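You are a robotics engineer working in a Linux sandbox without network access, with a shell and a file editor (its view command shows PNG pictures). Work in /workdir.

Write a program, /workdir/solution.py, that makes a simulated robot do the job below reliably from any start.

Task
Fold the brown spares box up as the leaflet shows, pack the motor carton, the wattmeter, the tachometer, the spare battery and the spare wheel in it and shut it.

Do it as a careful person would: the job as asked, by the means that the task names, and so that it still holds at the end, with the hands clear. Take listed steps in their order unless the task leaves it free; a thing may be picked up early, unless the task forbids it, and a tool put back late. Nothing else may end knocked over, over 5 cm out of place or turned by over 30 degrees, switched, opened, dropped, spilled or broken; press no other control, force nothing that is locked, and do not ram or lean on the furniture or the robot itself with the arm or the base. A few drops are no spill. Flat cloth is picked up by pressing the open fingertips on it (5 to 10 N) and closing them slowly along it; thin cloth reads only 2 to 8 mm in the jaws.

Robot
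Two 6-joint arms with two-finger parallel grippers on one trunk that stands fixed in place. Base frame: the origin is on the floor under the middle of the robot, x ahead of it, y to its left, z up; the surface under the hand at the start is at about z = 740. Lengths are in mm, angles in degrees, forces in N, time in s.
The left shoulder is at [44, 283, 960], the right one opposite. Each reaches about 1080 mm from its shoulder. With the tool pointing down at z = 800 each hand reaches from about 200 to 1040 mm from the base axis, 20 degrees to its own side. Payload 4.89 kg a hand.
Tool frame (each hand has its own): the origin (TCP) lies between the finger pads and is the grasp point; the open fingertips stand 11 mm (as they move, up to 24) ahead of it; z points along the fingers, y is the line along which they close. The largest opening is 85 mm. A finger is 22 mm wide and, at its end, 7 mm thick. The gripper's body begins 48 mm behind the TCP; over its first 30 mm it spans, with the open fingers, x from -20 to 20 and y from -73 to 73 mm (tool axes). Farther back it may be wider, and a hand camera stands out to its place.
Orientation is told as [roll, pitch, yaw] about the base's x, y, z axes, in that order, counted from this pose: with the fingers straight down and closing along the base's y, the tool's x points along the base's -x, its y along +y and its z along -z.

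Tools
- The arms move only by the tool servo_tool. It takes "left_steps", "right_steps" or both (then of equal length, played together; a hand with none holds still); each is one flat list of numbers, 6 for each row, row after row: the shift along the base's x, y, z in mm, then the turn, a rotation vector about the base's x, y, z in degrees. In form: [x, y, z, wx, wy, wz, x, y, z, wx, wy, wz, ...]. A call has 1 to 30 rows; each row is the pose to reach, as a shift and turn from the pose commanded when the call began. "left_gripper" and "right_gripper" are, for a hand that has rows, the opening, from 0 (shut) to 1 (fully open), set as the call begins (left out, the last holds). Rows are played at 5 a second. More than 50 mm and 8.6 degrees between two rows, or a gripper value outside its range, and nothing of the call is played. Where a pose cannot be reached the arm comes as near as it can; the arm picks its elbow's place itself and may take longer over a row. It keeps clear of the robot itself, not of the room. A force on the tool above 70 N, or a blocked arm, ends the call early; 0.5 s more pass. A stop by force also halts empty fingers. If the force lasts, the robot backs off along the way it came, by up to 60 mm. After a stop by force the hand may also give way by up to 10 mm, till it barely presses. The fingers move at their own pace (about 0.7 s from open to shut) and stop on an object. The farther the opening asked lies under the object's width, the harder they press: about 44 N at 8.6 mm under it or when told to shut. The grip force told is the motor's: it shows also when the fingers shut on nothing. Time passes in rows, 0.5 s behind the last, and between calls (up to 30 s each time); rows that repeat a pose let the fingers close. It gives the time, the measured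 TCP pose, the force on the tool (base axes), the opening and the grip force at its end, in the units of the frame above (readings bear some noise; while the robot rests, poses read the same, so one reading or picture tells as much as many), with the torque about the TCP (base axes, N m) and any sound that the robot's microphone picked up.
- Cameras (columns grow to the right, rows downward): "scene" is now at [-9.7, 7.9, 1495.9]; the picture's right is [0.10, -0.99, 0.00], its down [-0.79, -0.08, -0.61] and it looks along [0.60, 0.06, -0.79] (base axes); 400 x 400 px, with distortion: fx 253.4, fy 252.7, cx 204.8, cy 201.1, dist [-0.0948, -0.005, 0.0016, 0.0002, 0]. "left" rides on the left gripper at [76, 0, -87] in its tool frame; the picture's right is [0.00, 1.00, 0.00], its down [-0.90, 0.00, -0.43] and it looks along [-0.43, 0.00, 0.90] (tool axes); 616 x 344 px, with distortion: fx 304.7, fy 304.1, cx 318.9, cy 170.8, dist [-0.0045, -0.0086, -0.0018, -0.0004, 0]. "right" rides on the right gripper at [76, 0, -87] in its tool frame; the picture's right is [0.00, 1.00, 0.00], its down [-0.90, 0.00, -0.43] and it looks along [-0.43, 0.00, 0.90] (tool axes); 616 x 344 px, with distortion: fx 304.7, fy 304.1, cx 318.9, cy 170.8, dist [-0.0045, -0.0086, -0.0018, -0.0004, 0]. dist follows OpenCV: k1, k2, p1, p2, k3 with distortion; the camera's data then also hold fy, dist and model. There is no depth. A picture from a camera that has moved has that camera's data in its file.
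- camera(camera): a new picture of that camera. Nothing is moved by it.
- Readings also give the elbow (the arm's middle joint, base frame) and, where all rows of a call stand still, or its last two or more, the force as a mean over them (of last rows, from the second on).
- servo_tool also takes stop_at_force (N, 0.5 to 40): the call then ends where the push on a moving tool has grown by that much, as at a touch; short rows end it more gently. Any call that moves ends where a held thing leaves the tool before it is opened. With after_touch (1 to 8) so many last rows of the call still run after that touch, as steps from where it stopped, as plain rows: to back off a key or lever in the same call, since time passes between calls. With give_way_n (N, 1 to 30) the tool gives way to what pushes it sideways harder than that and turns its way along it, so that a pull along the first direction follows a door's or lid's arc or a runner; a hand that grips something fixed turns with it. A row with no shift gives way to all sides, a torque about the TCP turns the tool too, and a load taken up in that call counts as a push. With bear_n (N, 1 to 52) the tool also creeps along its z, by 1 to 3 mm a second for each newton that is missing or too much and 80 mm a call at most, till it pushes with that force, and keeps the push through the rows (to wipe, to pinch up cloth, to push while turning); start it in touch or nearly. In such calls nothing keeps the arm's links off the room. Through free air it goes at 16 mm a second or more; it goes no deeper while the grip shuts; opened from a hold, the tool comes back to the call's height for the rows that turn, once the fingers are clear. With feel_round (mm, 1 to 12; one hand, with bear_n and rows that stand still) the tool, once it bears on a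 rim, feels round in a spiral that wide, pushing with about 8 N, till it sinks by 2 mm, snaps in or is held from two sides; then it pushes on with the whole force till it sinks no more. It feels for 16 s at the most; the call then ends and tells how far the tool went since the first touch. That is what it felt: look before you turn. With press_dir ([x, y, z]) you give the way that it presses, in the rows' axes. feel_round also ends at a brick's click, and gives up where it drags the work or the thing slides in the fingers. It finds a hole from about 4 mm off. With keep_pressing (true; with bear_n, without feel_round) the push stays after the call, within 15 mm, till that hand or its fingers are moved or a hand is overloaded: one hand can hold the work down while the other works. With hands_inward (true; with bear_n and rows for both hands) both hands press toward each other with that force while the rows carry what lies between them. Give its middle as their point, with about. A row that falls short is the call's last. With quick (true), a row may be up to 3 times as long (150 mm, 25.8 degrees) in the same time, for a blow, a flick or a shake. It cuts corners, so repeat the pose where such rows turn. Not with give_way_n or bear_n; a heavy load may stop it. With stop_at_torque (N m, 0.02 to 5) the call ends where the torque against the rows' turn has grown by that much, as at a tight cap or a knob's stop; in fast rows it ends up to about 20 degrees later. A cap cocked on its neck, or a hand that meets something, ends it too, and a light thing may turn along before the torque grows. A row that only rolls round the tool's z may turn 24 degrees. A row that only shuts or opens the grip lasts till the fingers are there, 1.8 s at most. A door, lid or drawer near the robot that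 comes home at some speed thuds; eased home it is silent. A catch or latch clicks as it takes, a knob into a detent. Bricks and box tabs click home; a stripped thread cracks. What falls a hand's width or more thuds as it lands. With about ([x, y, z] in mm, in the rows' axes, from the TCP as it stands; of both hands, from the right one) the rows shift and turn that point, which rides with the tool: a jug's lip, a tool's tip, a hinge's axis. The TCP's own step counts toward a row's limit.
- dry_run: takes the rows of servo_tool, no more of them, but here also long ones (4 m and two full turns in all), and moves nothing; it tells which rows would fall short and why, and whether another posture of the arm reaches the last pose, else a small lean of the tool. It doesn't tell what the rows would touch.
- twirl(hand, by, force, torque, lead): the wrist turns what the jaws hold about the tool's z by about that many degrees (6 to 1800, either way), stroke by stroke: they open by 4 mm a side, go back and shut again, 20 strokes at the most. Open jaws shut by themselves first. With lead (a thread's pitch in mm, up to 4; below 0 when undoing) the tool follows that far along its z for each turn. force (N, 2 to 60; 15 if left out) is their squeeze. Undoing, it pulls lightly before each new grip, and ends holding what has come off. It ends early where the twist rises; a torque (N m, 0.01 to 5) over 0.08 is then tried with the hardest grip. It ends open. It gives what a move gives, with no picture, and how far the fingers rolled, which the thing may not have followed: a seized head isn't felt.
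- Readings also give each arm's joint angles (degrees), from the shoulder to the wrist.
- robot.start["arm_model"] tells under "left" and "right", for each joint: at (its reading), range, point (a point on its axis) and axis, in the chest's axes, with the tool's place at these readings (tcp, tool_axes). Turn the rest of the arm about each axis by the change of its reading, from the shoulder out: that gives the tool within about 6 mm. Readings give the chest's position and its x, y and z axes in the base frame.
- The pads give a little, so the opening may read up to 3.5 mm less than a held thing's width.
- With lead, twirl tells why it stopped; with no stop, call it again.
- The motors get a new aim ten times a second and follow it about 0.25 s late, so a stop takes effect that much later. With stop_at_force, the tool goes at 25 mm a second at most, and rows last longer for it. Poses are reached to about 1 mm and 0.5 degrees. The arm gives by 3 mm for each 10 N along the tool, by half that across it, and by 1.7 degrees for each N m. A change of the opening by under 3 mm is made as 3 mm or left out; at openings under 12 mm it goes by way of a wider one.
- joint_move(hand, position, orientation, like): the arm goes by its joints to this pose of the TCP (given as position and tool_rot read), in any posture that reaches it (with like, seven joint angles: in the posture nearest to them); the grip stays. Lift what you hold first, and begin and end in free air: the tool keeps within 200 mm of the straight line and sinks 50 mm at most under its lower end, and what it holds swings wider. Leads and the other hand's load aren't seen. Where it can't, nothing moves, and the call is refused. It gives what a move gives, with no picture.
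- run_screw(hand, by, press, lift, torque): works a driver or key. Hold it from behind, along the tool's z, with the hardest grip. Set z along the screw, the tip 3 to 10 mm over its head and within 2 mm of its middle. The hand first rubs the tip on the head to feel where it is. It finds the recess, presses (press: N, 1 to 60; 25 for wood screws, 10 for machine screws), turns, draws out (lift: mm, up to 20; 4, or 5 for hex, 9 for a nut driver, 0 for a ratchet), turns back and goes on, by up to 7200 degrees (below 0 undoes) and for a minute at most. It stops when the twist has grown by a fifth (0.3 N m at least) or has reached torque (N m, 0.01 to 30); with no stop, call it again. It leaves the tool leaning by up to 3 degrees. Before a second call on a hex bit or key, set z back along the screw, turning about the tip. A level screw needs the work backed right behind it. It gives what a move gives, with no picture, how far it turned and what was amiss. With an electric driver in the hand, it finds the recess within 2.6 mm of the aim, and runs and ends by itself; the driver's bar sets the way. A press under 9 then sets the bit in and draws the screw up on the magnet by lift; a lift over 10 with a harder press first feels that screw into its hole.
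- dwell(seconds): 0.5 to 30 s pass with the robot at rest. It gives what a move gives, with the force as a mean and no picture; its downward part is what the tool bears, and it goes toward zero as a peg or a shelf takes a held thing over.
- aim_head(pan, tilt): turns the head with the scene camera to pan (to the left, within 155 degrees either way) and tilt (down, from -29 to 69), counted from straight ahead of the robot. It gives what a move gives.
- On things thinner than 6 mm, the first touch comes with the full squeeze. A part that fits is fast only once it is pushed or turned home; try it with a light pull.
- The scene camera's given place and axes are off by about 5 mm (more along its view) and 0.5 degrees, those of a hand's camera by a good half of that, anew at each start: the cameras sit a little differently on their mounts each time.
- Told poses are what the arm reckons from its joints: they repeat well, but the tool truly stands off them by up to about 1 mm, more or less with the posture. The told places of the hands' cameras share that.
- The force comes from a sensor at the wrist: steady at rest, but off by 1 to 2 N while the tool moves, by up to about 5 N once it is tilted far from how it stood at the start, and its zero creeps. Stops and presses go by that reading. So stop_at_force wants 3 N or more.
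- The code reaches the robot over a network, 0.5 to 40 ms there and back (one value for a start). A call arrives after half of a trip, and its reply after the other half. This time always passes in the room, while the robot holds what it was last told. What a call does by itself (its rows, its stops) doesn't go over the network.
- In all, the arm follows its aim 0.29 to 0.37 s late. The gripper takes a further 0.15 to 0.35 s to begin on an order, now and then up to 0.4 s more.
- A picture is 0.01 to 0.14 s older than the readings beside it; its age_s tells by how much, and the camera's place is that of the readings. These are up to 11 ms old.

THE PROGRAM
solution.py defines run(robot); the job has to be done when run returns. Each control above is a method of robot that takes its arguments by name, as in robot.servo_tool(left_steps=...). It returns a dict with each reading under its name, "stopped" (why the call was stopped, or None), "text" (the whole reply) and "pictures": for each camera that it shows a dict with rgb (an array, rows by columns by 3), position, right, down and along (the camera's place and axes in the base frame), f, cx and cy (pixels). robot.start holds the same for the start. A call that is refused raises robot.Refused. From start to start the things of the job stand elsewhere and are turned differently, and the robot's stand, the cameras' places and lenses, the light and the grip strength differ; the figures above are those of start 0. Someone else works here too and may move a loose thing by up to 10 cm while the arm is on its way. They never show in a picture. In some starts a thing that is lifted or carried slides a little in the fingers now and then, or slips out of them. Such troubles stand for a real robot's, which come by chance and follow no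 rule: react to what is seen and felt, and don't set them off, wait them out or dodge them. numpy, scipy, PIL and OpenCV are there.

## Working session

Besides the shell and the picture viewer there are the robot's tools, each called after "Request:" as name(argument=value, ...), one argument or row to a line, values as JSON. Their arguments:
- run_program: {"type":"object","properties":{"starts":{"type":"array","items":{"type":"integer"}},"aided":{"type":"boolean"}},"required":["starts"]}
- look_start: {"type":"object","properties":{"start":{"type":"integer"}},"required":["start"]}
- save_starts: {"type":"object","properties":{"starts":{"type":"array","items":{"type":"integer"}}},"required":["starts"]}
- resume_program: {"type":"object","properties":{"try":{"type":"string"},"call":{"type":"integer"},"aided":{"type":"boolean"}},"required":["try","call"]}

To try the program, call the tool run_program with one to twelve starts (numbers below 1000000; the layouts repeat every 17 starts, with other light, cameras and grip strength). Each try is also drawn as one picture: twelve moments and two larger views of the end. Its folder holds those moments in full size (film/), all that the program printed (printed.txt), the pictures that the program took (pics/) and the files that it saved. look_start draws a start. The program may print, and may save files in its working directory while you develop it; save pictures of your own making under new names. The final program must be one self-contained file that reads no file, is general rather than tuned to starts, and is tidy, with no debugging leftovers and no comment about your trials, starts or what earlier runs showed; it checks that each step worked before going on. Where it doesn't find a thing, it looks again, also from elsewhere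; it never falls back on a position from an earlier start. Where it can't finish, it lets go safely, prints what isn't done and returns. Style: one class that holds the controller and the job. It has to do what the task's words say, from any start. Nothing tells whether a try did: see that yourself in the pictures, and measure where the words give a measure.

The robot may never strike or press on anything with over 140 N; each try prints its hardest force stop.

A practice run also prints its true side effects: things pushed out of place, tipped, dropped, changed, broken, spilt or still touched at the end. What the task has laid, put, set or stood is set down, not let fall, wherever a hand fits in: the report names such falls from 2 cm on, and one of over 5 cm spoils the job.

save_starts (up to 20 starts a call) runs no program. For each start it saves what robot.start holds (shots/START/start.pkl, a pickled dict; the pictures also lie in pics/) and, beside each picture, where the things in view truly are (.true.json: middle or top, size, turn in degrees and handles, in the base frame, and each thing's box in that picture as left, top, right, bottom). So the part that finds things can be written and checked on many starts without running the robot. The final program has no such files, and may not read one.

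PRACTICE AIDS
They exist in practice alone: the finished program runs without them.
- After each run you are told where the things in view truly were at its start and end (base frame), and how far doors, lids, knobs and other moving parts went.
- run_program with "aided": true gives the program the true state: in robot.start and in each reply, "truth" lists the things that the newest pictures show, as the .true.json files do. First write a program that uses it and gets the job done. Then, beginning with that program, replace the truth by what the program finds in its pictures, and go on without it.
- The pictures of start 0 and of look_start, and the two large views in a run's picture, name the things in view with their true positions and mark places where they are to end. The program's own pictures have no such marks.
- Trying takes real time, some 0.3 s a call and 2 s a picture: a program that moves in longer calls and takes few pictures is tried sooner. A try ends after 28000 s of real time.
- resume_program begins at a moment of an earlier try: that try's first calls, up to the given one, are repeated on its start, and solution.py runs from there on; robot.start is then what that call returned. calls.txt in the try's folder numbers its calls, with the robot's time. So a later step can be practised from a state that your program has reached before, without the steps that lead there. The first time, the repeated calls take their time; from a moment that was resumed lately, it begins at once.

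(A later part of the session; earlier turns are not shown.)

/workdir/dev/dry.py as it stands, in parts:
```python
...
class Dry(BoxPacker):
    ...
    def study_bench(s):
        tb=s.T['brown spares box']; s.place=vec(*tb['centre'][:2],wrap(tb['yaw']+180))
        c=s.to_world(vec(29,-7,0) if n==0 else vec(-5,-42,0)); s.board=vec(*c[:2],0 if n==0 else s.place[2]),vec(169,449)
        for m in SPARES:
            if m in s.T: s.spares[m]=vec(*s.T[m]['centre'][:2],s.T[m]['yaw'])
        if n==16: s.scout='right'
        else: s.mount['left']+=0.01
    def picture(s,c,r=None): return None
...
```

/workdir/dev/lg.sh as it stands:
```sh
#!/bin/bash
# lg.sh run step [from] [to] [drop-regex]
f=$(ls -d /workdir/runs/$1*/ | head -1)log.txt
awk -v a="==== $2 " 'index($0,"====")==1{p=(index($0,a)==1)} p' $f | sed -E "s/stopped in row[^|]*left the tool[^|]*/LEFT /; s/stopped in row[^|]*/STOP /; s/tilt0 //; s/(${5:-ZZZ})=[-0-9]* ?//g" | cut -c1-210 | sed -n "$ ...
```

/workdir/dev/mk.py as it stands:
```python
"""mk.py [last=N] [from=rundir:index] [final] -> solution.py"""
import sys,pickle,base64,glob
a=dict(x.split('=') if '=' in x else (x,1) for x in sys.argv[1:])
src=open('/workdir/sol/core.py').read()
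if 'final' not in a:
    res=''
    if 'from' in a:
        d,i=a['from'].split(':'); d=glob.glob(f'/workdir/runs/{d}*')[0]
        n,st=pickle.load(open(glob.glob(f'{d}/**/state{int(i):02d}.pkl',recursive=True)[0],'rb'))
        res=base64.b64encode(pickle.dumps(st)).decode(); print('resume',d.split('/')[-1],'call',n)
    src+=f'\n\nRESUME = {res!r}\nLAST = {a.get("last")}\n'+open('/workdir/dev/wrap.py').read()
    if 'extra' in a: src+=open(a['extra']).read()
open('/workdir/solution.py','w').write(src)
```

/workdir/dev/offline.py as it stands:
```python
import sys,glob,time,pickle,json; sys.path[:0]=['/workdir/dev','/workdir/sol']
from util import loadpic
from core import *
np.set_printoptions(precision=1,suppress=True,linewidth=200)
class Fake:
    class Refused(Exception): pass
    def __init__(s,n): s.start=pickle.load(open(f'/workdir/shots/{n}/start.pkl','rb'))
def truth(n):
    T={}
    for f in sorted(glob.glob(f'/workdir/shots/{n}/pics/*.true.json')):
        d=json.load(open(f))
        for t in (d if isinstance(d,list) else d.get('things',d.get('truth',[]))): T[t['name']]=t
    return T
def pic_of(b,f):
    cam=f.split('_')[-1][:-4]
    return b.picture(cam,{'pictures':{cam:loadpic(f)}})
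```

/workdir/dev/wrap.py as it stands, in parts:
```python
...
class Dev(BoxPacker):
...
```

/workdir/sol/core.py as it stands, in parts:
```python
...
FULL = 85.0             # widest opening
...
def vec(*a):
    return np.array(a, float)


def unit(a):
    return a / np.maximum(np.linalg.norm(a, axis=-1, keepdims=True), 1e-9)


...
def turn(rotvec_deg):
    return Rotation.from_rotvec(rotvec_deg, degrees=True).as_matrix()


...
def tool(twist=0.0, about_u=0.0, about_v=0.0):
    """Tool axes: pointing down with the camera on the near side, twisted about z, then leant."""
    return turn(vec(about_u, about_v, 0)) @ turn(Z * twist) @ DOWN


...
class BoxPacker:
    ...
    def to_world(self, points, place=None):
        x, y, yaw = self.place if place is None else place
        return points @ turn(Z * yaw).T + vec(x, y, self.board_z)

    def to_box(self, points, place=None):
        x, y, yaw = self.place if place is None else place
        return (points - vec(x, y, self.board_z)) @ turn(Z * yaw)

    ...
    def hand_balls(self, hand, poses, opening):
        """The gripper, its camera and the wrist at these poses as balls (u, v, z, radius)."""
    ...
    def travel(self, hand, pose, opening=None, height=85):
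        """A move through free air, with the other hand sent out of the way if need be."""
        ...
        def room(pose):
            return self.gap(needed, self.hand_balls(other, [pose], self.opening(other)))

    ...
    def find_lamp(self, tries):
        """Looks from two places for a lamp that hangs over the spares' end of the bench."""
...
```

View /workdir/runs/047_start2/film.png

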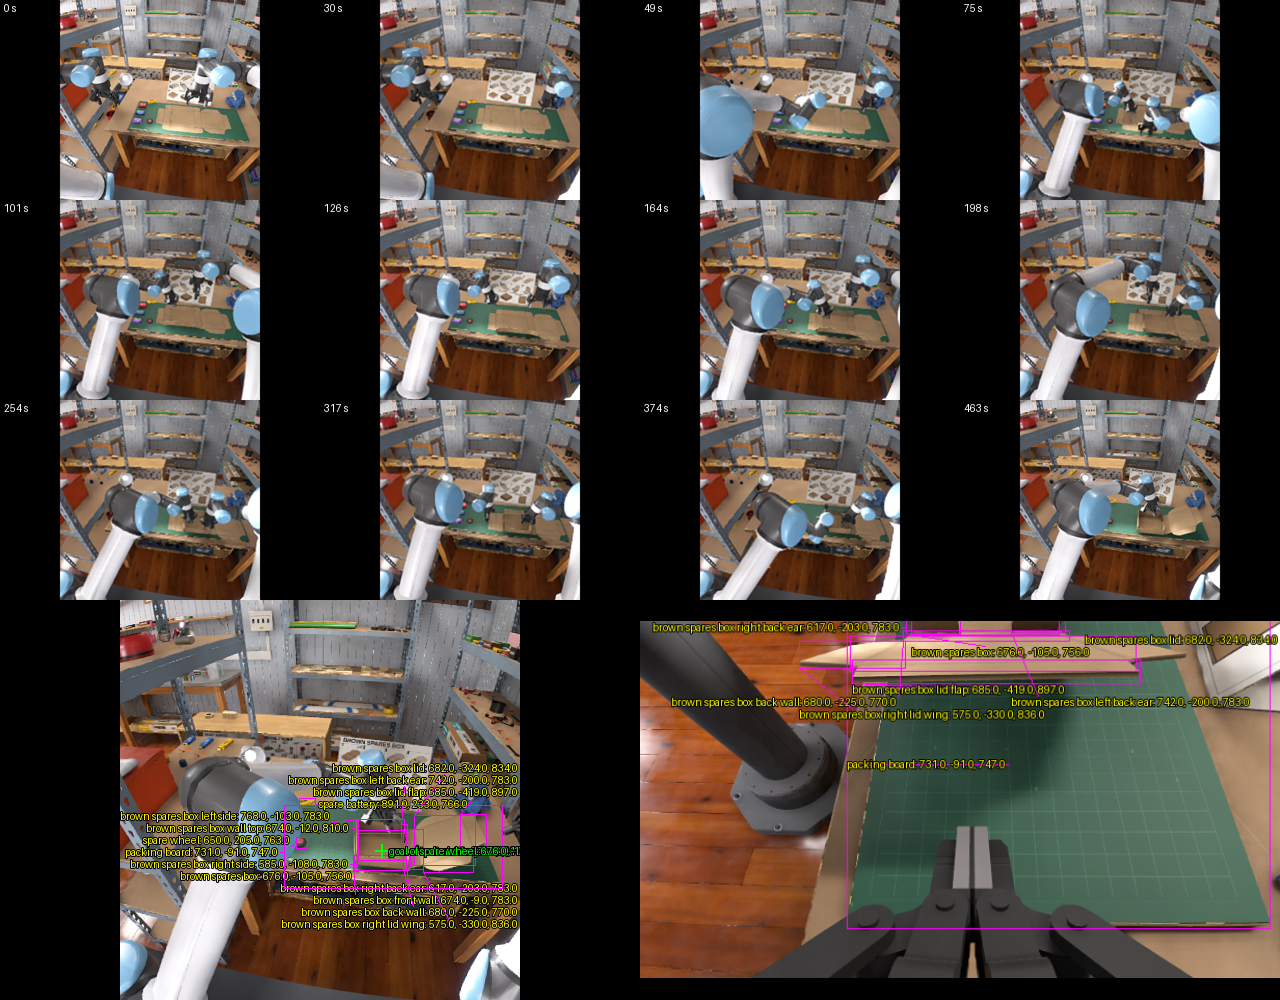

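```bash
cd /workdir; cat > dev/x_room.py <<'E'
def run(robot):
    d = Dev(robot); d.study_bench(); d.find_lamp(0)
    out = []
    d.travel('right', (vec(-60, 100, 170), tool(0)), FULL)
    for pan, tilt in ((-35, 30), (-60, 35), (50, 35)):
        d.state = robot.aim_head(pan=pan, tilt=tilt); out.append(d.picture('scene'))
    for tip, az in ((vec(-100, -120, 200), -90), (vec(40, -120, 200), -90), (vec(-30, -120, 350), -90)):
        ax = turn(Z * az) @ V
        d.travel('right', (tip, tool(az, *(-55 * ax)[:2])), FULL)
        out.append(d.picture('right'))
    pickle.dump((d.place, d.board, d.mount, d.lamp, [{k: v for k, v in p.items() if k not in ('red', 'hsv', 'green', 'card')} for p in out]), open('room.pkl', 'wb'))
E
python3 dev/mk.py extra=dev/x_room.py; cd dev; cat > t_c.py <<'E'
import sys; sys.argv=sys.argv[:1]
exec(open('/workdir/dev/dry.py').read())
n=2; b=Dry(n); b.study_bench(); b.place=vec(676,-105,2)
for z in (70,137):
  B=b.hand_balls('right',[(vec(-1,-427,z),tool(-90,50))],0); print(b.to_box(b.to_world(B[17:,:3]),b.board[0]).round())
E
python3 t_c.py
```

```text
[[ -45. -644.  241.]
 [-108. -594.  301.]
 [-147. -644.  301.]
 [-186. -694.  301.]
 [-253. -643.  354.]
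 [-320. -591.  408.]
 [-386. -540.  461.]]
[[ -45. -644.  308.]
 [-108. -594.  368.]
 [-147. -644.  368.]
 [-186. -694.  368.]
 [-258. -639.  410.]
 [-329. -584.  452.]
 [-401. -528.  493.]]
```

Request:
run_program(
  starts=[2,9],
  aided=false,
)

```text
start 2: the program ran to its end; ended at 78 s after 41 calls; force stops 0; side effects: none; picture: runs/048_start2/film.png
truly, at the start (base frame, mm): brown spares box middle [735.0, -49.0, 756.0], turned -179.0 degrees; motor carton middle [818.0, 306.0, 766.0], turned -89.0 degrees; brown spares box inside top [735.0, -50.0, 758.0], turned -179.0 degrees; wattmeter middle [728.0, 304.0, 765.0], turned -89.0 degrees; tachometer middle [638.0, 303.0, 765.0], turned -89.0 degrees; spare battery middle [890.0, 234.0, 766.0], turned -61.0 degrees; spare wheel middle [650.0, 205.0, 763.0], turned -89.0 degrees; brown spares box right side middle [617.0, -51.0, 756.0], turned to 0.0 degrees (shut 90.0, open 0.0); brown spares box right back ear middle [619.0, -174.0, 756.0], turned to 0.0 degrees (shut 90.0, open 0.0); brown spares box right front ear middle [615.0, 71.0, 756.0], turned to -0.0 degrees (shut 90.0, open 0.0); packing board middle [731.0, -91.0, 747.0], turned -89.0 degrees; brown spares box back wall middle [737.0, -172.0, 756.0], turned to -0.0 degrees (shut 90.0, open 0.0); brown spares box right lid wing middle [632.0, -296.0, 756.0], turned to 0.0 degrees (shut 90.0, open 0.0); brown spares box front wall middle [733.0, 74.0, 756.0], turned to -0.0 degrees (shut 90.0, open 0.0); brown spares box lid middle [740.0, -290.0, 756.0], turned to 0.0 degrees (shut 90.0, open 0.0); brown spares box wall top middle [732.0, 104.0, 756.0], turned to -0.0 degrees (shut 90.0, open 0.0)
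truly, at the end (base frame, mm): brown spares box middle [735.0, -49.0, 756.0], turned -179.0 degrees; motor carton middle [818.0, 306.0, 766.0], turned -89.0 degrees; brown spares box inside top [735.0, -50.0, 758.0], turned -179.0 degrees; wattmeter middle [728.0, 304.0, 765.0], turned -89.0 degrees; tachometer middle [638.0, 303.0, 765.0], turned -89.0 degrees; spare battery middle [890.0, 234.0, 766.0], turned -61.0 degrees; spare wheel middle [650.0, 205.0, 763.0], turned -89.0 degrees; brown spares box inner wall middle [731.0, 134.0, 756.0], turned to -0.0 degrees (shut 90.0, open 0.0); brown spares box wall top middle [732.0, 104.0, 756.0], turned to -0.0 degrees (shut 90.0, open 0.0); brown spares box right front ear middle [615.0, 71.0, 756.0], turned to -0.0 degrees (shut 90.0, open 0.0); brown spares box front wall middle [733.0, 74.0, 756.0], turned to -0.0 degrees (shut 90.0, open 0.0); brown spares box left front ear middle [851.0, 76.0, 756.0], turned to -0.0 degrees (shut 90.0, open 0.0); brown spares box back wall middle [737.0, -172.0, 756.0], turned to 0.0 degrees (shut 90.0, open 0.0); brown spares box right back ear middle [619.0, -174.0, 757.0], turned to 0.0 degrees (shut 90.0, open 0.0); packing board middle [731.0, -91.0, 747.0], turned -89.0 degrees; brown spares box right side middle [617.0, -51.0, 756.0], turned to 0.0 degrees (shut 90.0, open 0.0)
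truly, parts that move: brown spares box right side turns from 90 (shut) to 0 (open) degrees: 0 at the start, 0 to 0 on the way, 0 at the end; brown spares box right back ear turns from 90 (shut) to 0 (open) degrees: 0 at the start, 0 to 0 on the way, 0 at the end; brown spares box right front ear turns from 90 (shut) to 0 (open) degrees: -0 at the start, -0 to -0 on the way, -0 at the end; brown spares box back wall turns from 90 (shut) to 0 (open) degrees: -0 at the start, -0 to -0 on the way, 0 at the end; brown spares box right lid wing turns from 90 (shut) to 0 (open) degrees: 0 at the start, 0 to 0 on the way, -0 at the end; brown spares box front wall turns from 90 (shut) to 0 (open) degrees: -0 at the start, -0 to -0 on the way, -0 at the end; brown spares box lid turns from 90 (shut) to 0 (open) degrees: 0 at the start, 0 to 0 on the way, -0 at the end; brown spares box wall top turns from 90 (shut) to 0 (open) degrees: -0 at the start, -0 to -0 on the way, -0 at the end

start 9: the program ran to its end; ended at 78 s after 41 calls; force stops 0; side effects: none; picture: runs/048_start9/film.png
truly, at the start (base frame, mm): brown spares box middle [685.0, -108.0, 756.0], turned 178.0 degrees; motor carton middle [784.0, 242.0, 766.0], turned -92.0 degrees; brown spares box inside top [685.0, -110.0, 758.0], turned 178.0 degrees; wattmeter middle [694.0, 245.0, 765.0], turned -92.0 degrees; tachometer middle [604.0, 247.0, 765.0], turned -92.0 degrees; spare battery middle [850.0, 135.0, 766.0], turned -89.0 degrees; spare wheel middle [612.0, 149.0, 763.0], turned -92.0 degrees; brown spares box right back ear middle [563.0, -227.0, 756.0], turned to 0.0 degrees (shut 90.0, open 0.0); brown spares box right side middle [567.0, -105.0, 756.0],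 turned to 0.0 degrees (shut 90.0, open 0.0); brown spares box back wall middle [681.0, -231.0, 756.0], turned to -0.0 degrees (shut 90.0, open 0.0); brown spares box right lid wing middle [570.0, -350.0, 756.0], turned to 0.0 degrees (shut 90.0, open 0.0); packing board middle [678.0, -150.0, 747.0], turned -92.0 degrees; brown spares box right front ear middle [570.0, 18.0, 756.0], turned to -0.0 degrees (shut 90.0, open 0.0); brown spares box lid middle [678.0, -349.0, 756.0], turned to 0.0 degrees (shut 90.0, open 0.0); brown spares box front wall middle [688.0, 15.0, 756.0], turned to -0.0 degrees (shut 90.0, open 0.0); brown spares box left back ear middle [799.0, -234.0, 756.0], turned to 0.0 degrees (shut 90.0, open 0.0)
truly, at the end (base frame, mm): brown spares box middle [685.0, -108.0, 756.0], turned 178.0 degrees; motor carton middle [784.0, 242.0, 766.0], turned -92.0 degrees; brown spares box inside top [685.0, -110.0, 758.0], turned 178.0 degrees; wattmeter middle [694.0, 245.0, 765.0], turned -92.0 degrees; tachometer middle [604.0, 247.0, 765.0], turned -92.0 degrees; spare battery middle [850.0, 135.0, 766.0], turned -89.0 degrees; spare wheel middle [612.0, 149.0, 763.0], turned -92.0 degrees; brown spares box inner wall middle [690.0, 74.0, 756.0], turned to -0.0 degrees (shut 90.0, open 0.0); brown spares box wall top middle [689.0, 45.0, 756.0], turned to -0.0 degrees (shut 90.0, open 0.0); brown spares box right front ear middle [570.0, 18.0, 756.0], turned to -0.0 degrees (shut 90.0, open 0.0); brown spares box front wall middle [688.0, 15.0, 756.0], turned to -0.0 degrees (shut 90.0, open 0.0); brown spares box left front ear middle [806.0, 11.0, 756.0], turned to -0.0 degrees (shut 90.0, open 0.0); brown spares box back wall middle [681.0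, -231.0, 756.0], turned to 0.0 degrees (shut 90.0, open 0.0); brown spares box right back ear middle [563.0, -227.0, 757.0], turned to 0.0 degrees (shut 90.0, open 0.0); packing board middle [678.0, -150.0, 747.0], turned -92.0 degrees; brown spares box right side middle [567.0, -105.0, 756.0], turned to 0.0 degrees (shut 90.0, open 0.0)
truly, parts that move: brown spares box right back ear turns from 90 (shut) to 0 (open) degrees: 0 at the start, 0 to 0 on the way, 0 at the end; brown spares box right side turns from 90 (shut) to 0 (open) degrees: 0 at the start, 0 to 0 on the way, 0 at the end; brown spares box back wall turns from 90 (shut) to 0 (open) degrees: -0 at the start, -0 to -0 on the way, 0 at the end; brown spares box right lid wing turns from 90 (shut) to 0 (open) degrees: 0 at the start, 0 to 0 on the way, 0 at the end; brown spares box right front ear turns from 90 (shut) to 0 (open) degrees: -0 at the start, -0 to -0 on the way, -0 at the end; brown spares box lid turns from 90 (shut) to 0 (open) degrees: 0 at the start, 0 to 0 on the way, -0 at the end; brown spares box front wall turns from 90 (shut) to 0 (open) degrees: -0 at the start, -0 to -0 on the way, -0 at the end; brown spares box left back ear turns from 90 (shut) to 0 (open) degrees: 0 at the start, 0 to 0 on the way, 0 at the end
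```

```bash
cd /workdir; cat > dev/t_room.py <<'E'
import pickle,numpy as np,cv2,sys,glob
sys.path.insert(0,'/workdir/sol')
from core import *
from PIL import Image
np.set_printoptions(precision=0,suppress=True)
def load(n): return pickle.load(open(glob.glob(f'/workdir/runs/048_start{n}/**/room.pkl',recursive=True)[0],'rb'))
if __name__=='__main__':
    n=sys.argv[1]; place,board,mount,lamp,pics=load(n); print(board)
    M=Image.new('RGB',(1848,616+344))
    for j,p in enumerate(pics):
        im=Image.fromarray(p['rgb'])
        if j<3: M.paste(im.resize((600,600),Image.LANCZOS),(616*j,0))
        else: M.paste(im.rotate(180),(616*(j-3),616))
    M.save('/workdir/pics/m.png')
E
python3 dev/t_room.py 2
```

```text
(array([730., -91.,   1.]), array([169., 449.]))
```

View /workdir/pics/m.png

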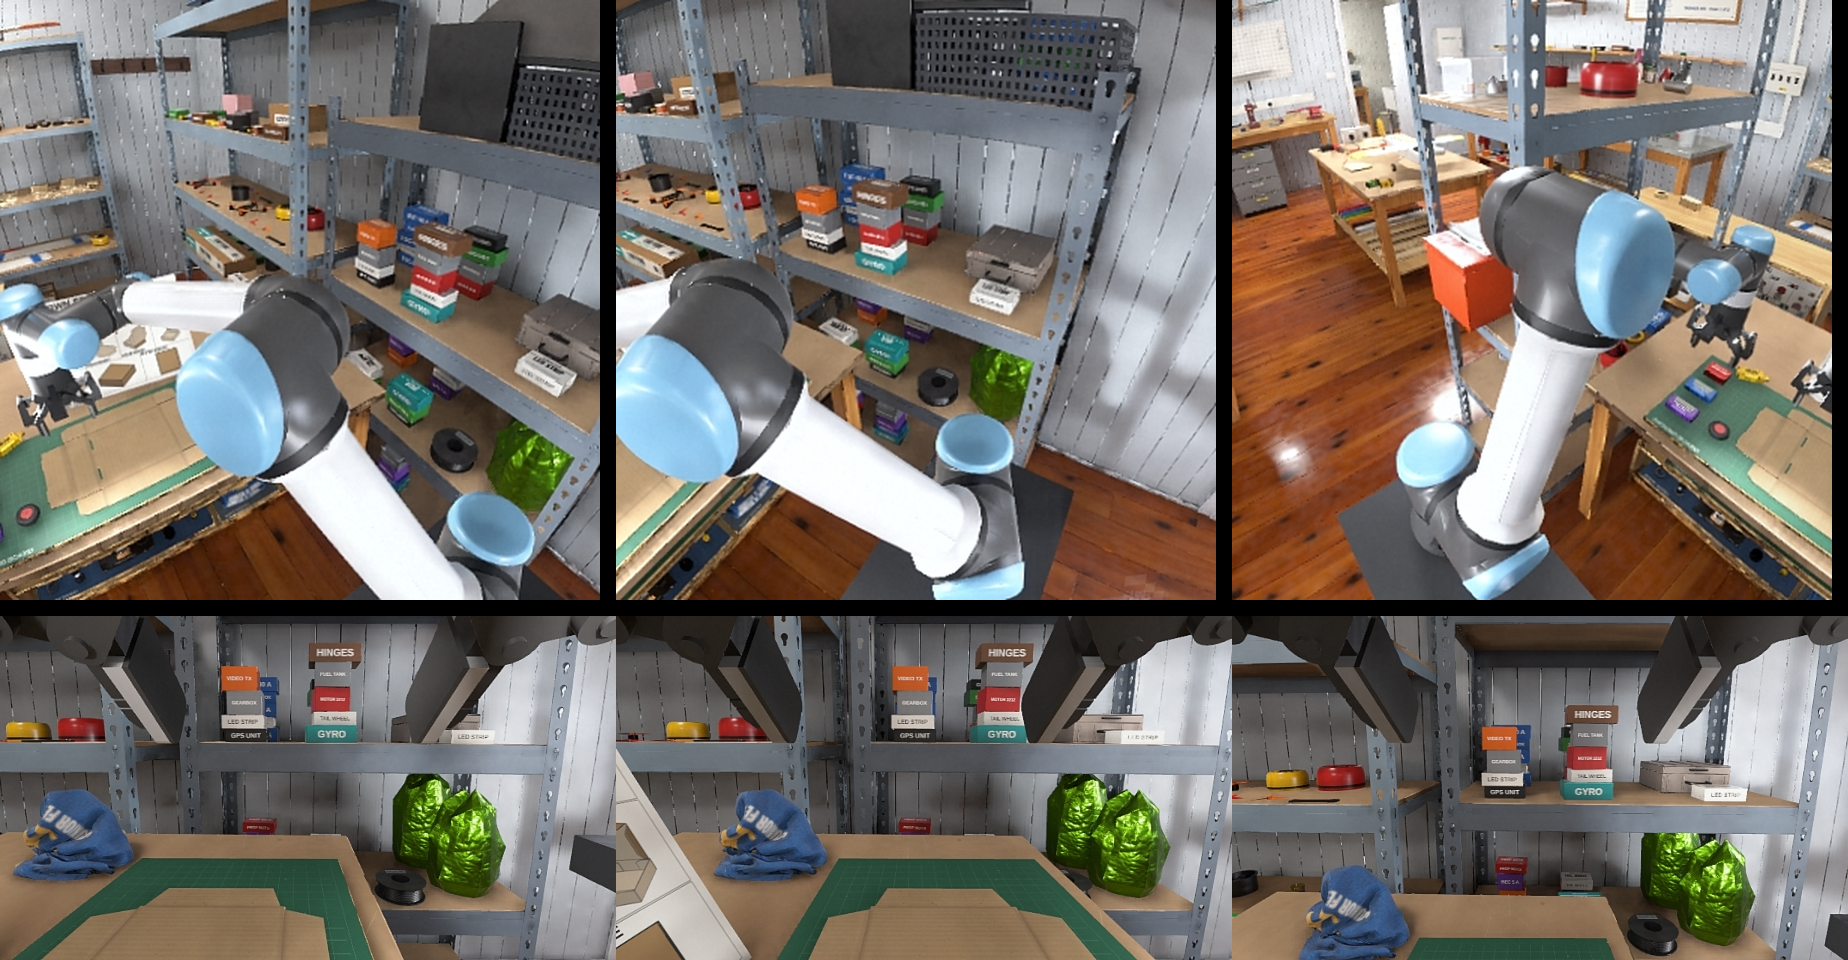

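```bash
cd /workdir/dev; cat > t_tri.py <<'E'
from t_room import *
place,board,mount,lamp,pics=load(2)
def tri(*obs):
    rays=[]
    for X,Y in obs:
        j=3+int(X//616); p=pics[j]; px=np.array([615-X%616,343-(Y-616)],float)
        lens=np.array([[p['f'],0,p['cx']],[0,p['fy'],p['cy']],[0,0,1]])
        f=cv2.undistortPoints(px.reshape(1,1,2),lens,np.array(p['dist'],float))[0,0]
        d=unit(np.column_stack([p['right'],p['down'],p['along']])@np.r_[f,1])
        R=turn(Z*board[0][2]); rays.append(((np.array(p['position'])-np.r_[board[0][:2],755])@R,d@R))
    P=[np.eye(3)-np.outer(d,d) for e,d in rays]
    x=np.linalg.solve(sum(P),sum(p@e for p,(e,d) in zip(P,rays))); return x,[int(np.linalg.norm(p@(x-e))) for p,(e,d) in zip(P,rays)]
print('gyro',tri((331,734),(1001,734),(1588,791)))
print('hinges',tri((335,652),(1005,652),(1592,714)))
print('shelf near end',tri((548,745),(1796,808)))
print('shelf far end',tri((198,743),(862,743),(1458,806)))
print('led',tri((473,737),(1142,737),(1726,794)))
print('blue top',tri((75,791),(765,791),(1350,868)))
print('table corner',tri((348,836),(1026,836),(1610,898)))
E
python3 t_tri.py; python3 t_room.py 9
```

```text
gyro (array([-185., -742.,  212.]), [0, 0, 0])
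hinges (array([-189., -751.,  415.]), [1, 2, 1])
shelf near end (array([-682., -662.,  189.]), [3, 3])
shelf far end (array([ 157., -708.,  184.]), [8, 11, 7])
led (array([-552., -741.,  208.]), [0, 0, 1])
blue top (array([ 315., -496.,  102.]), [0, 0, 1])
table corner (array([-214., -602.,  -15.]), [2, 1, 3])
(array([ 676., -151.,   -1.]), array([170., 446.]))
```

View /workdir/pics/m.png

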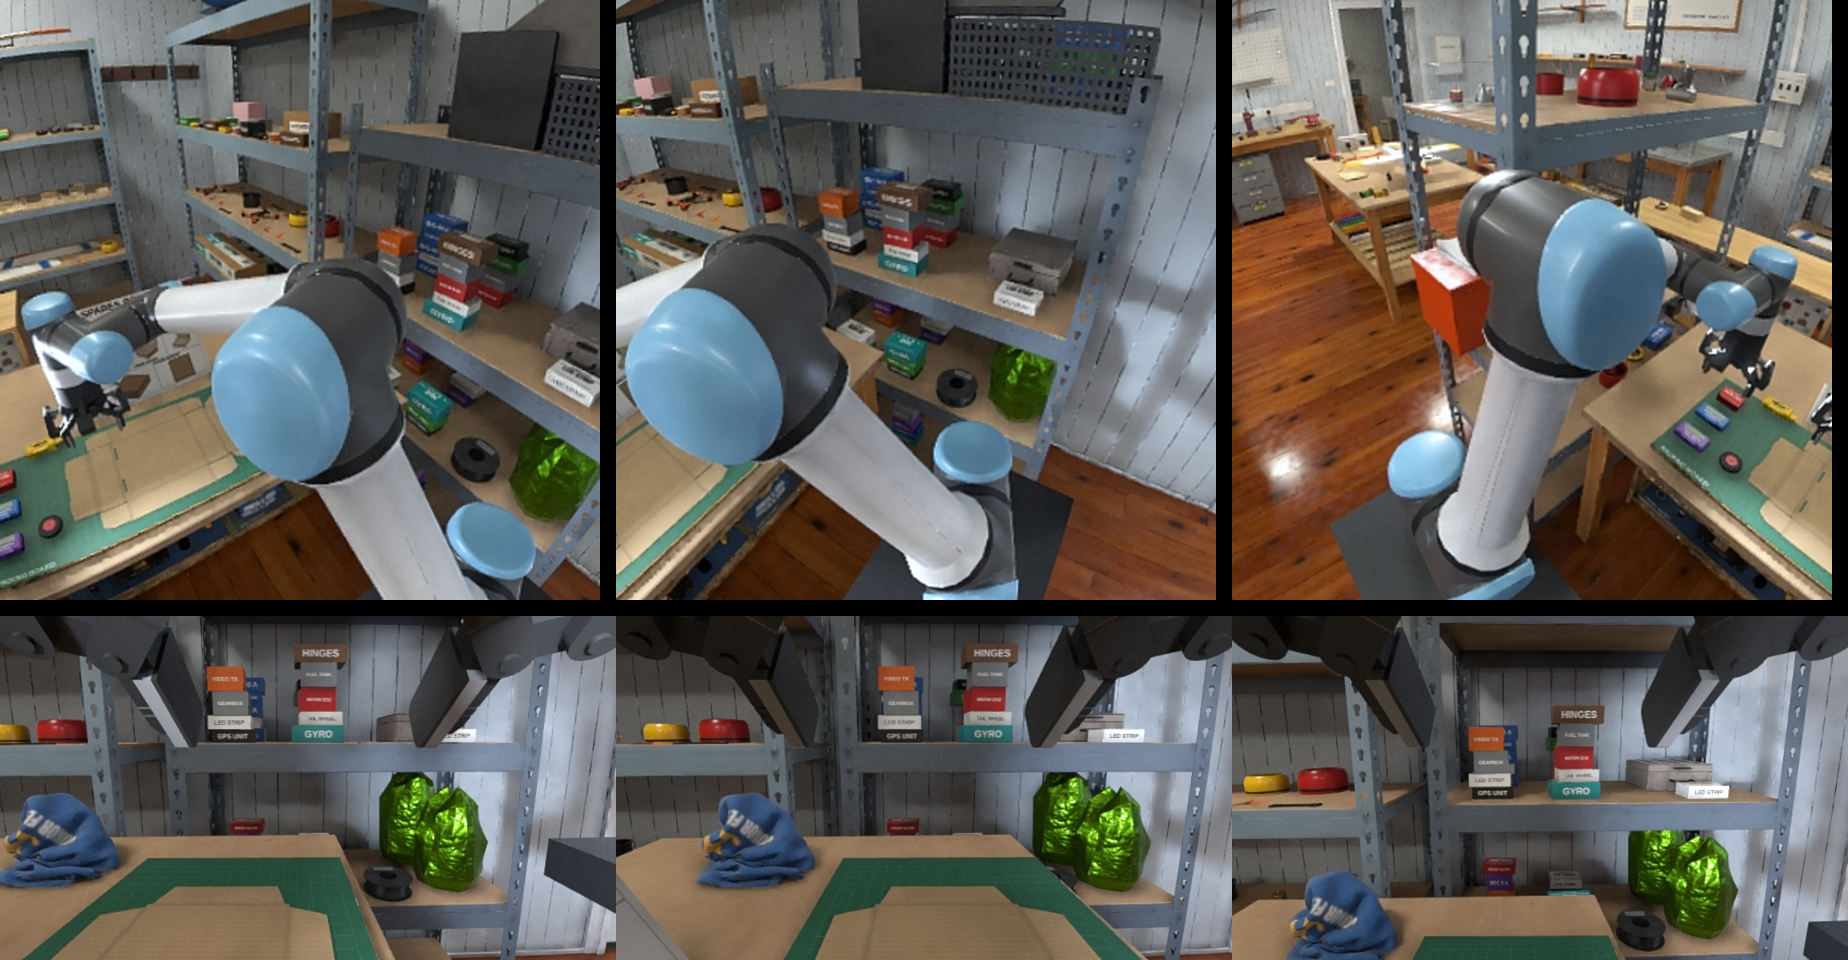

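```bash
cd /workdir; D='BW|FW|IW|LBE|LF|LFE|LS|RBE|RFE|RS|WT'; dev/lg.sh 047_start6 14 1 60 "\b($D)" | cut -c1-150; python3 dev/mont.py runs/047_start4 3 1 362_left 370_left 412_left 2>&1 | tail -1; cat dev/mont.py
```

```text
==== 14 fold the near wing (call 200)
201 452.1 make_room      L tip[-60.2 259.8 169.9] F[-0.1 -0.5  0.4] o0.0 | err[-1.7  0.8  0.1] 
202 455.9 picture_from   R tip[-59.8 -90.6 219.2] F[-0.1 -0.5 -0.4] o85.3 | err[-1.7  0.8  0.1] 
203 PIC right
    FIT [690.9   2.7   0.4] (244, 0) NBE=83 FBE=82 L=0 | err[-0.1  0.7  0.4] 
    PIN left [  10.  -195.     5.4] [  0. -20.  -0.] strain -82
204 460.3 hold_for       R tip[-150.6 -268.1    5.6] F[ 0.1 -0.3  0.3] o59.9 | err[-0.1  0.7  0.4] 
205 464.2 pin            L tip[   9.8 -194.5   12.1] F[-0.5  0.   1.5] o0.0 | err[-0.1  0.7  0.4] 
206 466.1 pin            L tip[  10.2 -194.6    2.5] F[-9.1  6.3 32.1] o0.0 | err[-1.1  0.7  0.4] 
207 PIC right
    FIT [691.5   2.5   0.6] (11, 0) NBE=83 FBE=82 L=0 | err[-0.5  0.5  0.6] 
208 468.0 lift_edge      R tip[-151.9 -268.1    5.1] F[-0.1 -0.6 -0.2] o59.9 | err[-0.5  1.5  0.6] 
209 470.5 lift_edge      R tip[-149.2 -268.7  -11.1] F[-0.5  0.   0.5] o59.9 | err[-0.5  1.5  0.6] 
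210 471.6 lift_edge      R tip[-149.7 -268.7   -3.8] F[-0.2 -0.5 -0.4] o59.9 | err[-1.5  1.5  0.6] 
211 474.5 lift_edge      R tip[-148.2 -268.4   -4.3] F[-9.4 -0.4  1.3] o59.9 | err[-1.5  1.5  0.6] 
212 479.4 lift_edge      R tip[-140.7 -267.2    8.4] F[-0.1 -0.3 -0.3] o59.9 | err[-1.5  1.5  0.6] RLW=2 
!!!! RuntimeError('the edge slipped off the finger')
213 480.9 lift_clear     R tip[-141.1 -267.3  110. ] F[-0.4 -0.4 -0.5] o59.9 | err[-2.5  1.5  0.6] RLW=2 
214 482.5 lift_clear     L tip[   8.7 -194.4   91.6] F[-0.2  0.4  0.5] o0.0 | err[-2.5  1.5  0.6] RLW=2 
215 486.0 make_room      L tip[-59.7 259.7 169.9] F[ 0.1 -0.  -0.1] o0.0 | err[-2.5  1.5  0.6] RLW=2 
216 489.1 picture_from   R tip[-59.5 -90.1 219.5] F[-0.3 -1.1  0. ] o85.3 | err[-2.5  1.5  0.6] 
217 PIC right
    FIT [693.1   1.8   0.4] (232, 0) NBE=83 FBE=82 L=0 | err[-0.9  0.8  0.4] 
    PIN left [  10.  -195.     5.4] [  0. -20.  -0.] strain -80
218 493.5 hold_for       R tip[-150.4 -268.8    5.2] F[ 0.1 -0.6  0.8] o59.9 | err[-0.9  0.8  0.4] RLW=2 
219 497.4 pin            L tip[   9.5 -195.    12.1] F[-0.4  0.2  1.5] o0.0 | err[-0.9  0.8  0.4] RLW=2
220 499.3 pin            L tip[  10.2 -194.9    2.5] F[-7.8  5.1 31.2] o0.0 | err[-0.9  1.8  0.4] RLW=1
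221 PIC right
    FIT [693.7   1.6   0.5] (17, 0) NBE=83 FBE=82 L=0 | err[-0.3  1.6  0.5] RLW=1 
222 501.3 lift_edge      R tip[-151.9 -268.     5. ] F[-0.7 -0.6  0.5] o59.9 | err[-0.3  1.6  0.5] RLW=1 
223 503.8 lift_edge      R tip[-150.4 -267.9   -9. ] F[-2.1 -1.4 -0.6] o59.9 STOP | err[-1.3  1.6  0.5] RLW=1 
224 506.8 lift_edge      R tip[-150.1 -268.    -9.1] F[-11.   -0.5   1.1] o59.9 | err[-1.3  1.6  0.5] RLW=1 
225 511.6 lift_edge      R tip[-149.7 -267.1   -3.7] F[-16.5  -1.  -14.5] o58.3 | err[-1.3  1.6  0.5] RLW=1 
226 513.5 lift_edge      R tip[-132.5 -267.4   19. ] F[-0.4  0.1 -0.3] o59.9 | err[-2.3  1.6  0.5] RLW=2 
228 522.6 fold_panel     R tip[ -63.8 -268.5    7.4] F[-0.5 -0.4  0.5] o59.9 | err[-2.3  2.6  0.5] RLW=2 
229 524.3 fold_panel     R tip[-124.6 -268.2   22.3] F[ 0.2 -0.2  0. ] o59.9 | err[-2.3  2.6  0.5] RLW=2 
230 525.4 fold_panel     R tip[-133.2 -268.4   22.2] F[-0.4 -0.7  0. ] o59.9 | err[-2.3  2.6  0.5] RLW=2 
231 526.9 unpin          L tip[   9.1 -194.6   79.8] F[-0.7  0.4  0.7] o0.0 | err[-2.3  2.6  0.5] RLW=2 
232 531.0 picture_from   R tip[   0.5 -290.3  219.6] F[-0.6  0.   0. ] o85.3 | err[-2.3  2.6  0.5] RLW=2 
233 PIC right
    FIT [696.1  -0.5   0.3] (145, 0) NBE=83 FBE=82 L=-1 NW=93 | err[0.1 0.5 0.3] RLW=2
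!!!! RuntimeError('the near wing does not stand')
234 532.2 lift_clear     L tip[   7.4 -192.5  109.5] F[-0.2  0.5  0.6] o0.0 | err[0.1 0.5 0.3] RLW=2
235 535.7 make_room      L tip[-60.2 260.  170.2] F[-0.4 -0.1 -0.1] o0.0 | err[0.1 0.5 0.3] RLW=2 
236 539.6 picture_from   R tip[-60.4 -90.  219.2] F[-0.3 -0.7 -0.1] o85.3 | err[0.1 0.5 0.3] 
237 PIC right
    FIT [695.4   0.2   0.3] (221, 0) NBE=83 FBE=82 L=-0 NW=95 | err[-0.6  1.2  0.3] 
    PIN left [  10.  -195.     5.4] [  0. -20.  -0.] strain -77
238 544.3 hold_for       R tip[-150.7 -268.3    5.6] F[-0.5 -0.4  0.6] o59.9 | err[-0.6  1.2  0.3] RLW=2 
239 548.2 pin            L tip[  10.  -194.6   12.1] F[-0.8  0.5  1.4] o0.0 | err[-0.6  1.2  0.3] RLW=2
240 550.1 pin            L tip[  10.4 -194.6    2.6] F[-8.3  5.7 31. ] o0.0 | err[-0.6  1.2  0.3] RLW=1
241 PIC right
    FIT [695.5   0.2   0.3] (0, 0) NBE=83 FBE=82 L=-0 NW=95 | err[-0.5  1.2  0.3] RLW=1 
242 552.0 lift_edge      R tip[-151.7 -268.6    5.2] F[-0.2  0.   0.6] o59.9 | err[-1.5  1.2  0.3] RLW=1 
243 554.1 lift_edge      R tip[-149.7 -268.7   -4.2] F[-2.  -0.5  2.2] o60.5 STOP | err[-1.5  1.2  0.3] RLW=1 
244 557.0 lift_edge      R tip[-142.8 -269.2   -4.3] F[-13.1  -0.8   3.9] o60.5 | err[-1.5  1.2  0.3] RLW=1 
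245 561.9 lift_edge      R tip[-140.  -267.7    5.8] F[-10.8  -2.6  -2.3] o59.1 | err[-2.5  2.2  0.3] RLW=19 
246 563.8 lift_edge      R tip[-128.8 -267.1   23.2] F[-10.5  -1.2   1.9] o59.9 | err[-3.5  2.2  0.3] RLW=46 
248 572.8 fold_panel     R tip[ -64.  -267.1    9.3] F[ 0.3 -0.3  4.3] o60.8 | err[-3.5  2.2 -0.7] RLW=159 
249 574.5 fold_panel     R tip[-126.1 -268.    21. ] F[-0.2 -0.2 -0.2] o59.9 | err[-3.5  2.2  0.3] RLW=93 
['002_right', '005_right', '007_right', '010_right', '012_right', '020_left', '023_left', '025_left', '028_left', '031_left', '033_left', '037_right', '043_right', '060_right', '062_right', '065_right', '074_right', '079_right', '094_right', '097_left', '102_left', '111_left', '114_left', '119_left', '126_left', '129_right', '133_right', '141_right', '144_right', '148_right', '155_right', '159_left', '163_left', '214_right', '218_right', '226_right', '240_right', '244_right', '257_right', '260_right', '265_right', '279_right', '281_right', '285_right', '300_right', '302_right', '306_right', '316_right', '321_left', '324_left', '331_left', '338_left', '340_left', '346_left', '354_left', '356_left', '362_left', '370_left', '377_left', '384_left', '410_left', '412_left', '421_left', '429_left', '455_left', '457_left', '465_left']
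import sys,glob,cv2,numpy as np,os
# usage: mont.py run_dir cols scale item...   item: substring/glob of pic names, or index range a:b over all pics
d=sys.argv[1]; 
if not os.path.isdir(d): d=sorted(glob.glob(f'/workdir/runs/{int(d):03d}_*'))[0]
cols=int(sys.argv[2]); sc=float(sys.argv[3])
allf=sorted(f for f in glob.glob(d+'/pics/*.png') if not os.path.basename(f).startswith('000'))
fs=[]
for a in sys.argv[4:] or [':']:
    if ':' in a:
        i,j=a.split(':'); fs+=allf[int(i) if i else None:int(j) if j else None]
    else: fs+=[f for f in allf if a in os.path.basename(f)]
ims=[]
for f in fs:
    im=cv2.imread(f)
    if im.shape[0]==400: im=cv2.resize(im[90:313],(616,344),interpolation=cv2.INTER_CUBIC)
    im=cv2.convertScaleAbs(im,alpha=1.3)
    im=cv2.resize(im,None,fx=sc,fy=sc,interpolation=cv2.INTER_CUBIC if sc>1 else cv2.INTER_AREA)
    cv2.putText(im,os.path.basename(f)[:-4],(4,14),0,0.5,(0,255,255),1); ims.append(im)
while len(ims)%cols: ims.append(np.zeros_like(ims[0]))
cv2.imwrite('/workdir/pics/m.png',np.vstack([np.hstack(ims[i:i+cols]) for i in range(0,len(ims),cols)]))
print([os.path.basename(f)[:-4] for f in allf])
```

```bash
cd /workdir; D='BW|FW|IW|L|LBE|LF|LFE|LLW|LS|RBE|RFE|RLW|RS|WT'; dev/lg.sh 047_start14 23 1 200 "\b($D)" | tail -12 | cut -c1-170; grep -h "left the tool" runs/047_start14/log.txt | tail -1 | cut -c1-400; python3 dev/mont.py runs/047_start6 3 1 -15: >/dev/null; grep -h "SPARES" runs/047_start6/log.txt runs/047_start0/log.txt | cut -c1-200
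```

```text
    GRASP [-134.7  295.1   85. ] [-60.   0.  -0.] room 60
429 913.5 hover_over     L tip[-134.6  294.2   85.5] F[ 1.   0.  -0.2] o84.8 | err[-0.   1.3 -0.3] 
430 PIC left
    SPARES whee[-134.3  295.1]e[ -0.4   1.7 -72.3]
    GRASP [-134.3  295.1    4. ] [-60.   0.  -0.] room 69
431 915.7 pick_spare     L tip[-135.2  295.6   79.8] F[ 1.1  0.4 -0.3] o72.0 | err[-0.   1.3 -0.3] 
432 917.2 pick_spare     L tip[-133.8  294.8   26.8] F[ 0.7  0.  -0.1] o72.0 | err[-0.   1.3 -0.3] 
433 918.9 pick_spare     L tip[-133.5  294.7    4. ] F[ 1.1  0.3 -0.1] o72.0 | err[-0.   1.3 -0.3] 
434 921.2 pick_spare     L tip[-133.6  294.7    3.9] F[ 1.1  0.4 -0.2] o50.4 | err[-0.   1.3 -0.3] 
435 923.1 carry          L tip[-50.3 168.3  80.3] F[ 1.1  0.3 -0.4] o10.1 LEFT | err[-0.   1.3 -0.3] 
!!!! RuntimeError('the spare wheel slipped from the fingers')
436 924.2 lift_clear     L tip[-50.5 168.8 109.8] F[ 0.9 -0.5 -0.5] o0.0 | err[-0.   1.3 -0.3] 
435 923.1 carry          L tip[-50.3 168.3  80.3] F[ 1.1  0.3 -0.4] o10.1 stopped in row 6 (left hand): the held thing left the tool; the commanded pose is now the measured one | err[-0.   1.3 -0.3] tilt0 FW=90 IW=95 LFE=90 LLW=94 L=2 LF=69 RFE=90 RS=89 WT=84
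    SPARES batt[ 88.4 260.5]e[ 0.2 -1.1 -0.4] whee[-79.9 253.8]e[-0.2 -1.2 89.8]
    SPARES cart[ 90.  354.5]e[ 0.   2.  -0.4] watt[ -0.5 353.6]e[-0.4  0.4 -0.4] batt[ 84.8 263. ]e[-3.4  1.4  4.5]
    SPARES cart[121.  381.6]e[ 0.9 -1.8 -0.4] watt[ 31.2 381.8]e[ 1.1 -1.4  0.9] tach[-58.4 382.3]e[ 1.5 -1.7 -1.2]
    SPARES cart[-49.8  29.5]e[-0.3 -2.7  0. ]
    SPARES watt[ 29.9 382.2]e[ 0.9 -0.4 -0.4] tach[-59.9 382.3]e[ 1.2 -0.9  0.1] batt[118.9 292.4]e[ 1.6  1.4 -0.5] whee[-44.5 281.4]e[  6.1  -3.9 -20.1]
    SPARES cart[-49.8  29.3]e[-0.2 -3.2  0.6] watt[ 35.7 -50.1]e[ 1.  -1.9  0.3]
    SPARES tach[-60.3 382.4]e[ 0.8 -1.  -0.3] whee[-49.9 284. ]e[ 0.8 -1.5  0.5]
    SPARES cart[-49.9  29.5]e[-0.4 -2.8 -0.2] watt[ 35.6 -50.2]e[ 0.8 -1.9 -0.3] tach[-33.9 -51. ]e[ 0.3 -2.3  0.2]
    SPARES batt[118.1 291.7]e[ 0.8  0.7 -0.8] whee[-50.8 283.8]e[ -0.1  -1.6 -30.9]
    SPARES cart[-50.   28.8]e[-0.3 -3.6 -1.6] watt[ 56.6 -49.8]e[-0.  -1.8 -1.3] tach[-57.6 -50.3]e[-0.2 -1.7  1.3] batt[  0.2 -42.9]e[-0.4 -0.5 -1.1]
    SPARES whee[-50.3 284.9]e[ 0.7 -0.5 29.8]
    SPARES cart[-50.  29.]e[-0.4 -3.6 -0.1] watt[ 57.8 -50.2]e[ 1.2 -2.1  1.7] tach[-57.7 -50.8]e[-0.2 -2.3  1.3] batt[  0.7 -42.8]e[ 0.1 -0.6  0.8] whee[31.2 44.7]e[ 0.9 -1.2 77.3]
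    SPARES cart[-49.9  28.7]e[-0.4 -3.4 -0.1] watt[ 57.9 -50.2]e[ 1.1 -1.8  1.7] tach[-57.3 -50.6]e[-0.1 -1.7  1.6] batt[  0.8 -42.6]e[0.  0.1 1.2] whee[31.1 44.3]e[  0.7  -1.1 -60.2]
    SPARES batt[234.  289.3]e[-2.   0.7 -0.9] whee[-10.5 296.9]e[  0.2   0.3 -83.9]
    SPARES cart[169.9 376.9]e[-0.3  2.7  0.2] watt[ 79.  386.3]e[-1.8  1.   1. ] tach[-10.7 396.6]e[-2.   1.4 -0.5] batt[232.8 290.7]e[-3.3  2.1 -0.7] whee[-11.2 298.1]e[ -0.6   1.4 -84. ]
    SPARES cart[155.1 379.6]e[ 0.4 -1.  -0.6] watt[ 65.3 391.8]e[-0.2  1.2 -0.5] tach[-24.3 401. ]e[-0.3 -0.5 -0.4] whee[-27.3 308.7]e[ -2.1   5.4 -73.7]
    SPARES cart[-46.4  31.5]e[-0.8 -1.7 -1. ]
    SPARES watt[ 63.8 390.5]e[-0.2 -0.1 -0.3] tach[-25.7 401. ]e[-0.4 -0.1 -0.5] batt[218.9 294.7]e[-0.9 -0.8  0.5] whee[-24.7 300.1]e[  2.3  -2.3 -25.9]
    SPARES cart[-46.7  32.3]e[-0.8 -1.2 -0.9] watt[ 35.7 -48.9]e[ 0.7 -1.2  0. ]
    SPARES tach[-25.8 401.1]e[-0.3 -0.4 -0.2] whee[-26.3 302. ]e[  0.7  -0.9 -32. ]
    SPARES cart[-46.6  32.1]e[-0.7 -1.4 -0.8] watt[ 35.6 -48.6]e[ 0.6 -1.   0.2] tach[-34.7 -50.7]e[-0.1 -2.5  0.3]
    SPARES batt[216.8 296.9]e[-2.6  0.7 -0.6]
    SPARES cart[-46.8  31.4]e[-1.  -2.2 -0.2] watt[ 58.9 -48.3]e[ 1.5 -1.3 -1.5] tach[-58.6 -50.4]e[-1.1 -2.8 -0. ] batt[  0.8 -45.3]e[0.4 0.6 0.7]
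    SPARES whee[-26.3 303.7]e[ 0.6  0.7 35.5]
    SPARES cart[-46.8  31.3]e[-1.  -2.1 -1.1] watt[ 58.5 -48.7]e[ 1.2 -1.6  0.3] tach[-58.9 -49.9]e[-1.4 -2.1 -2. ] batt[  0.6 -44.8]e[0.2 1.2 0.1] whee[30.4 44.6]e[ 0.5  0.2 -3.7]
    SPARES cart[-46.9  31.3]e[-1.  -2.1 -1.1] watt[ 58.4 -48.7]e[ 1.1 -1.6  1.1] tach[-58.9 -50.4]e[-1.4 -2.6 -1.8] batt[  0.7 -44.8]e[ 0.3  1.2 -0. ] whee[30.5 44.1]e[ 0.6 -0.2 36.9]
```

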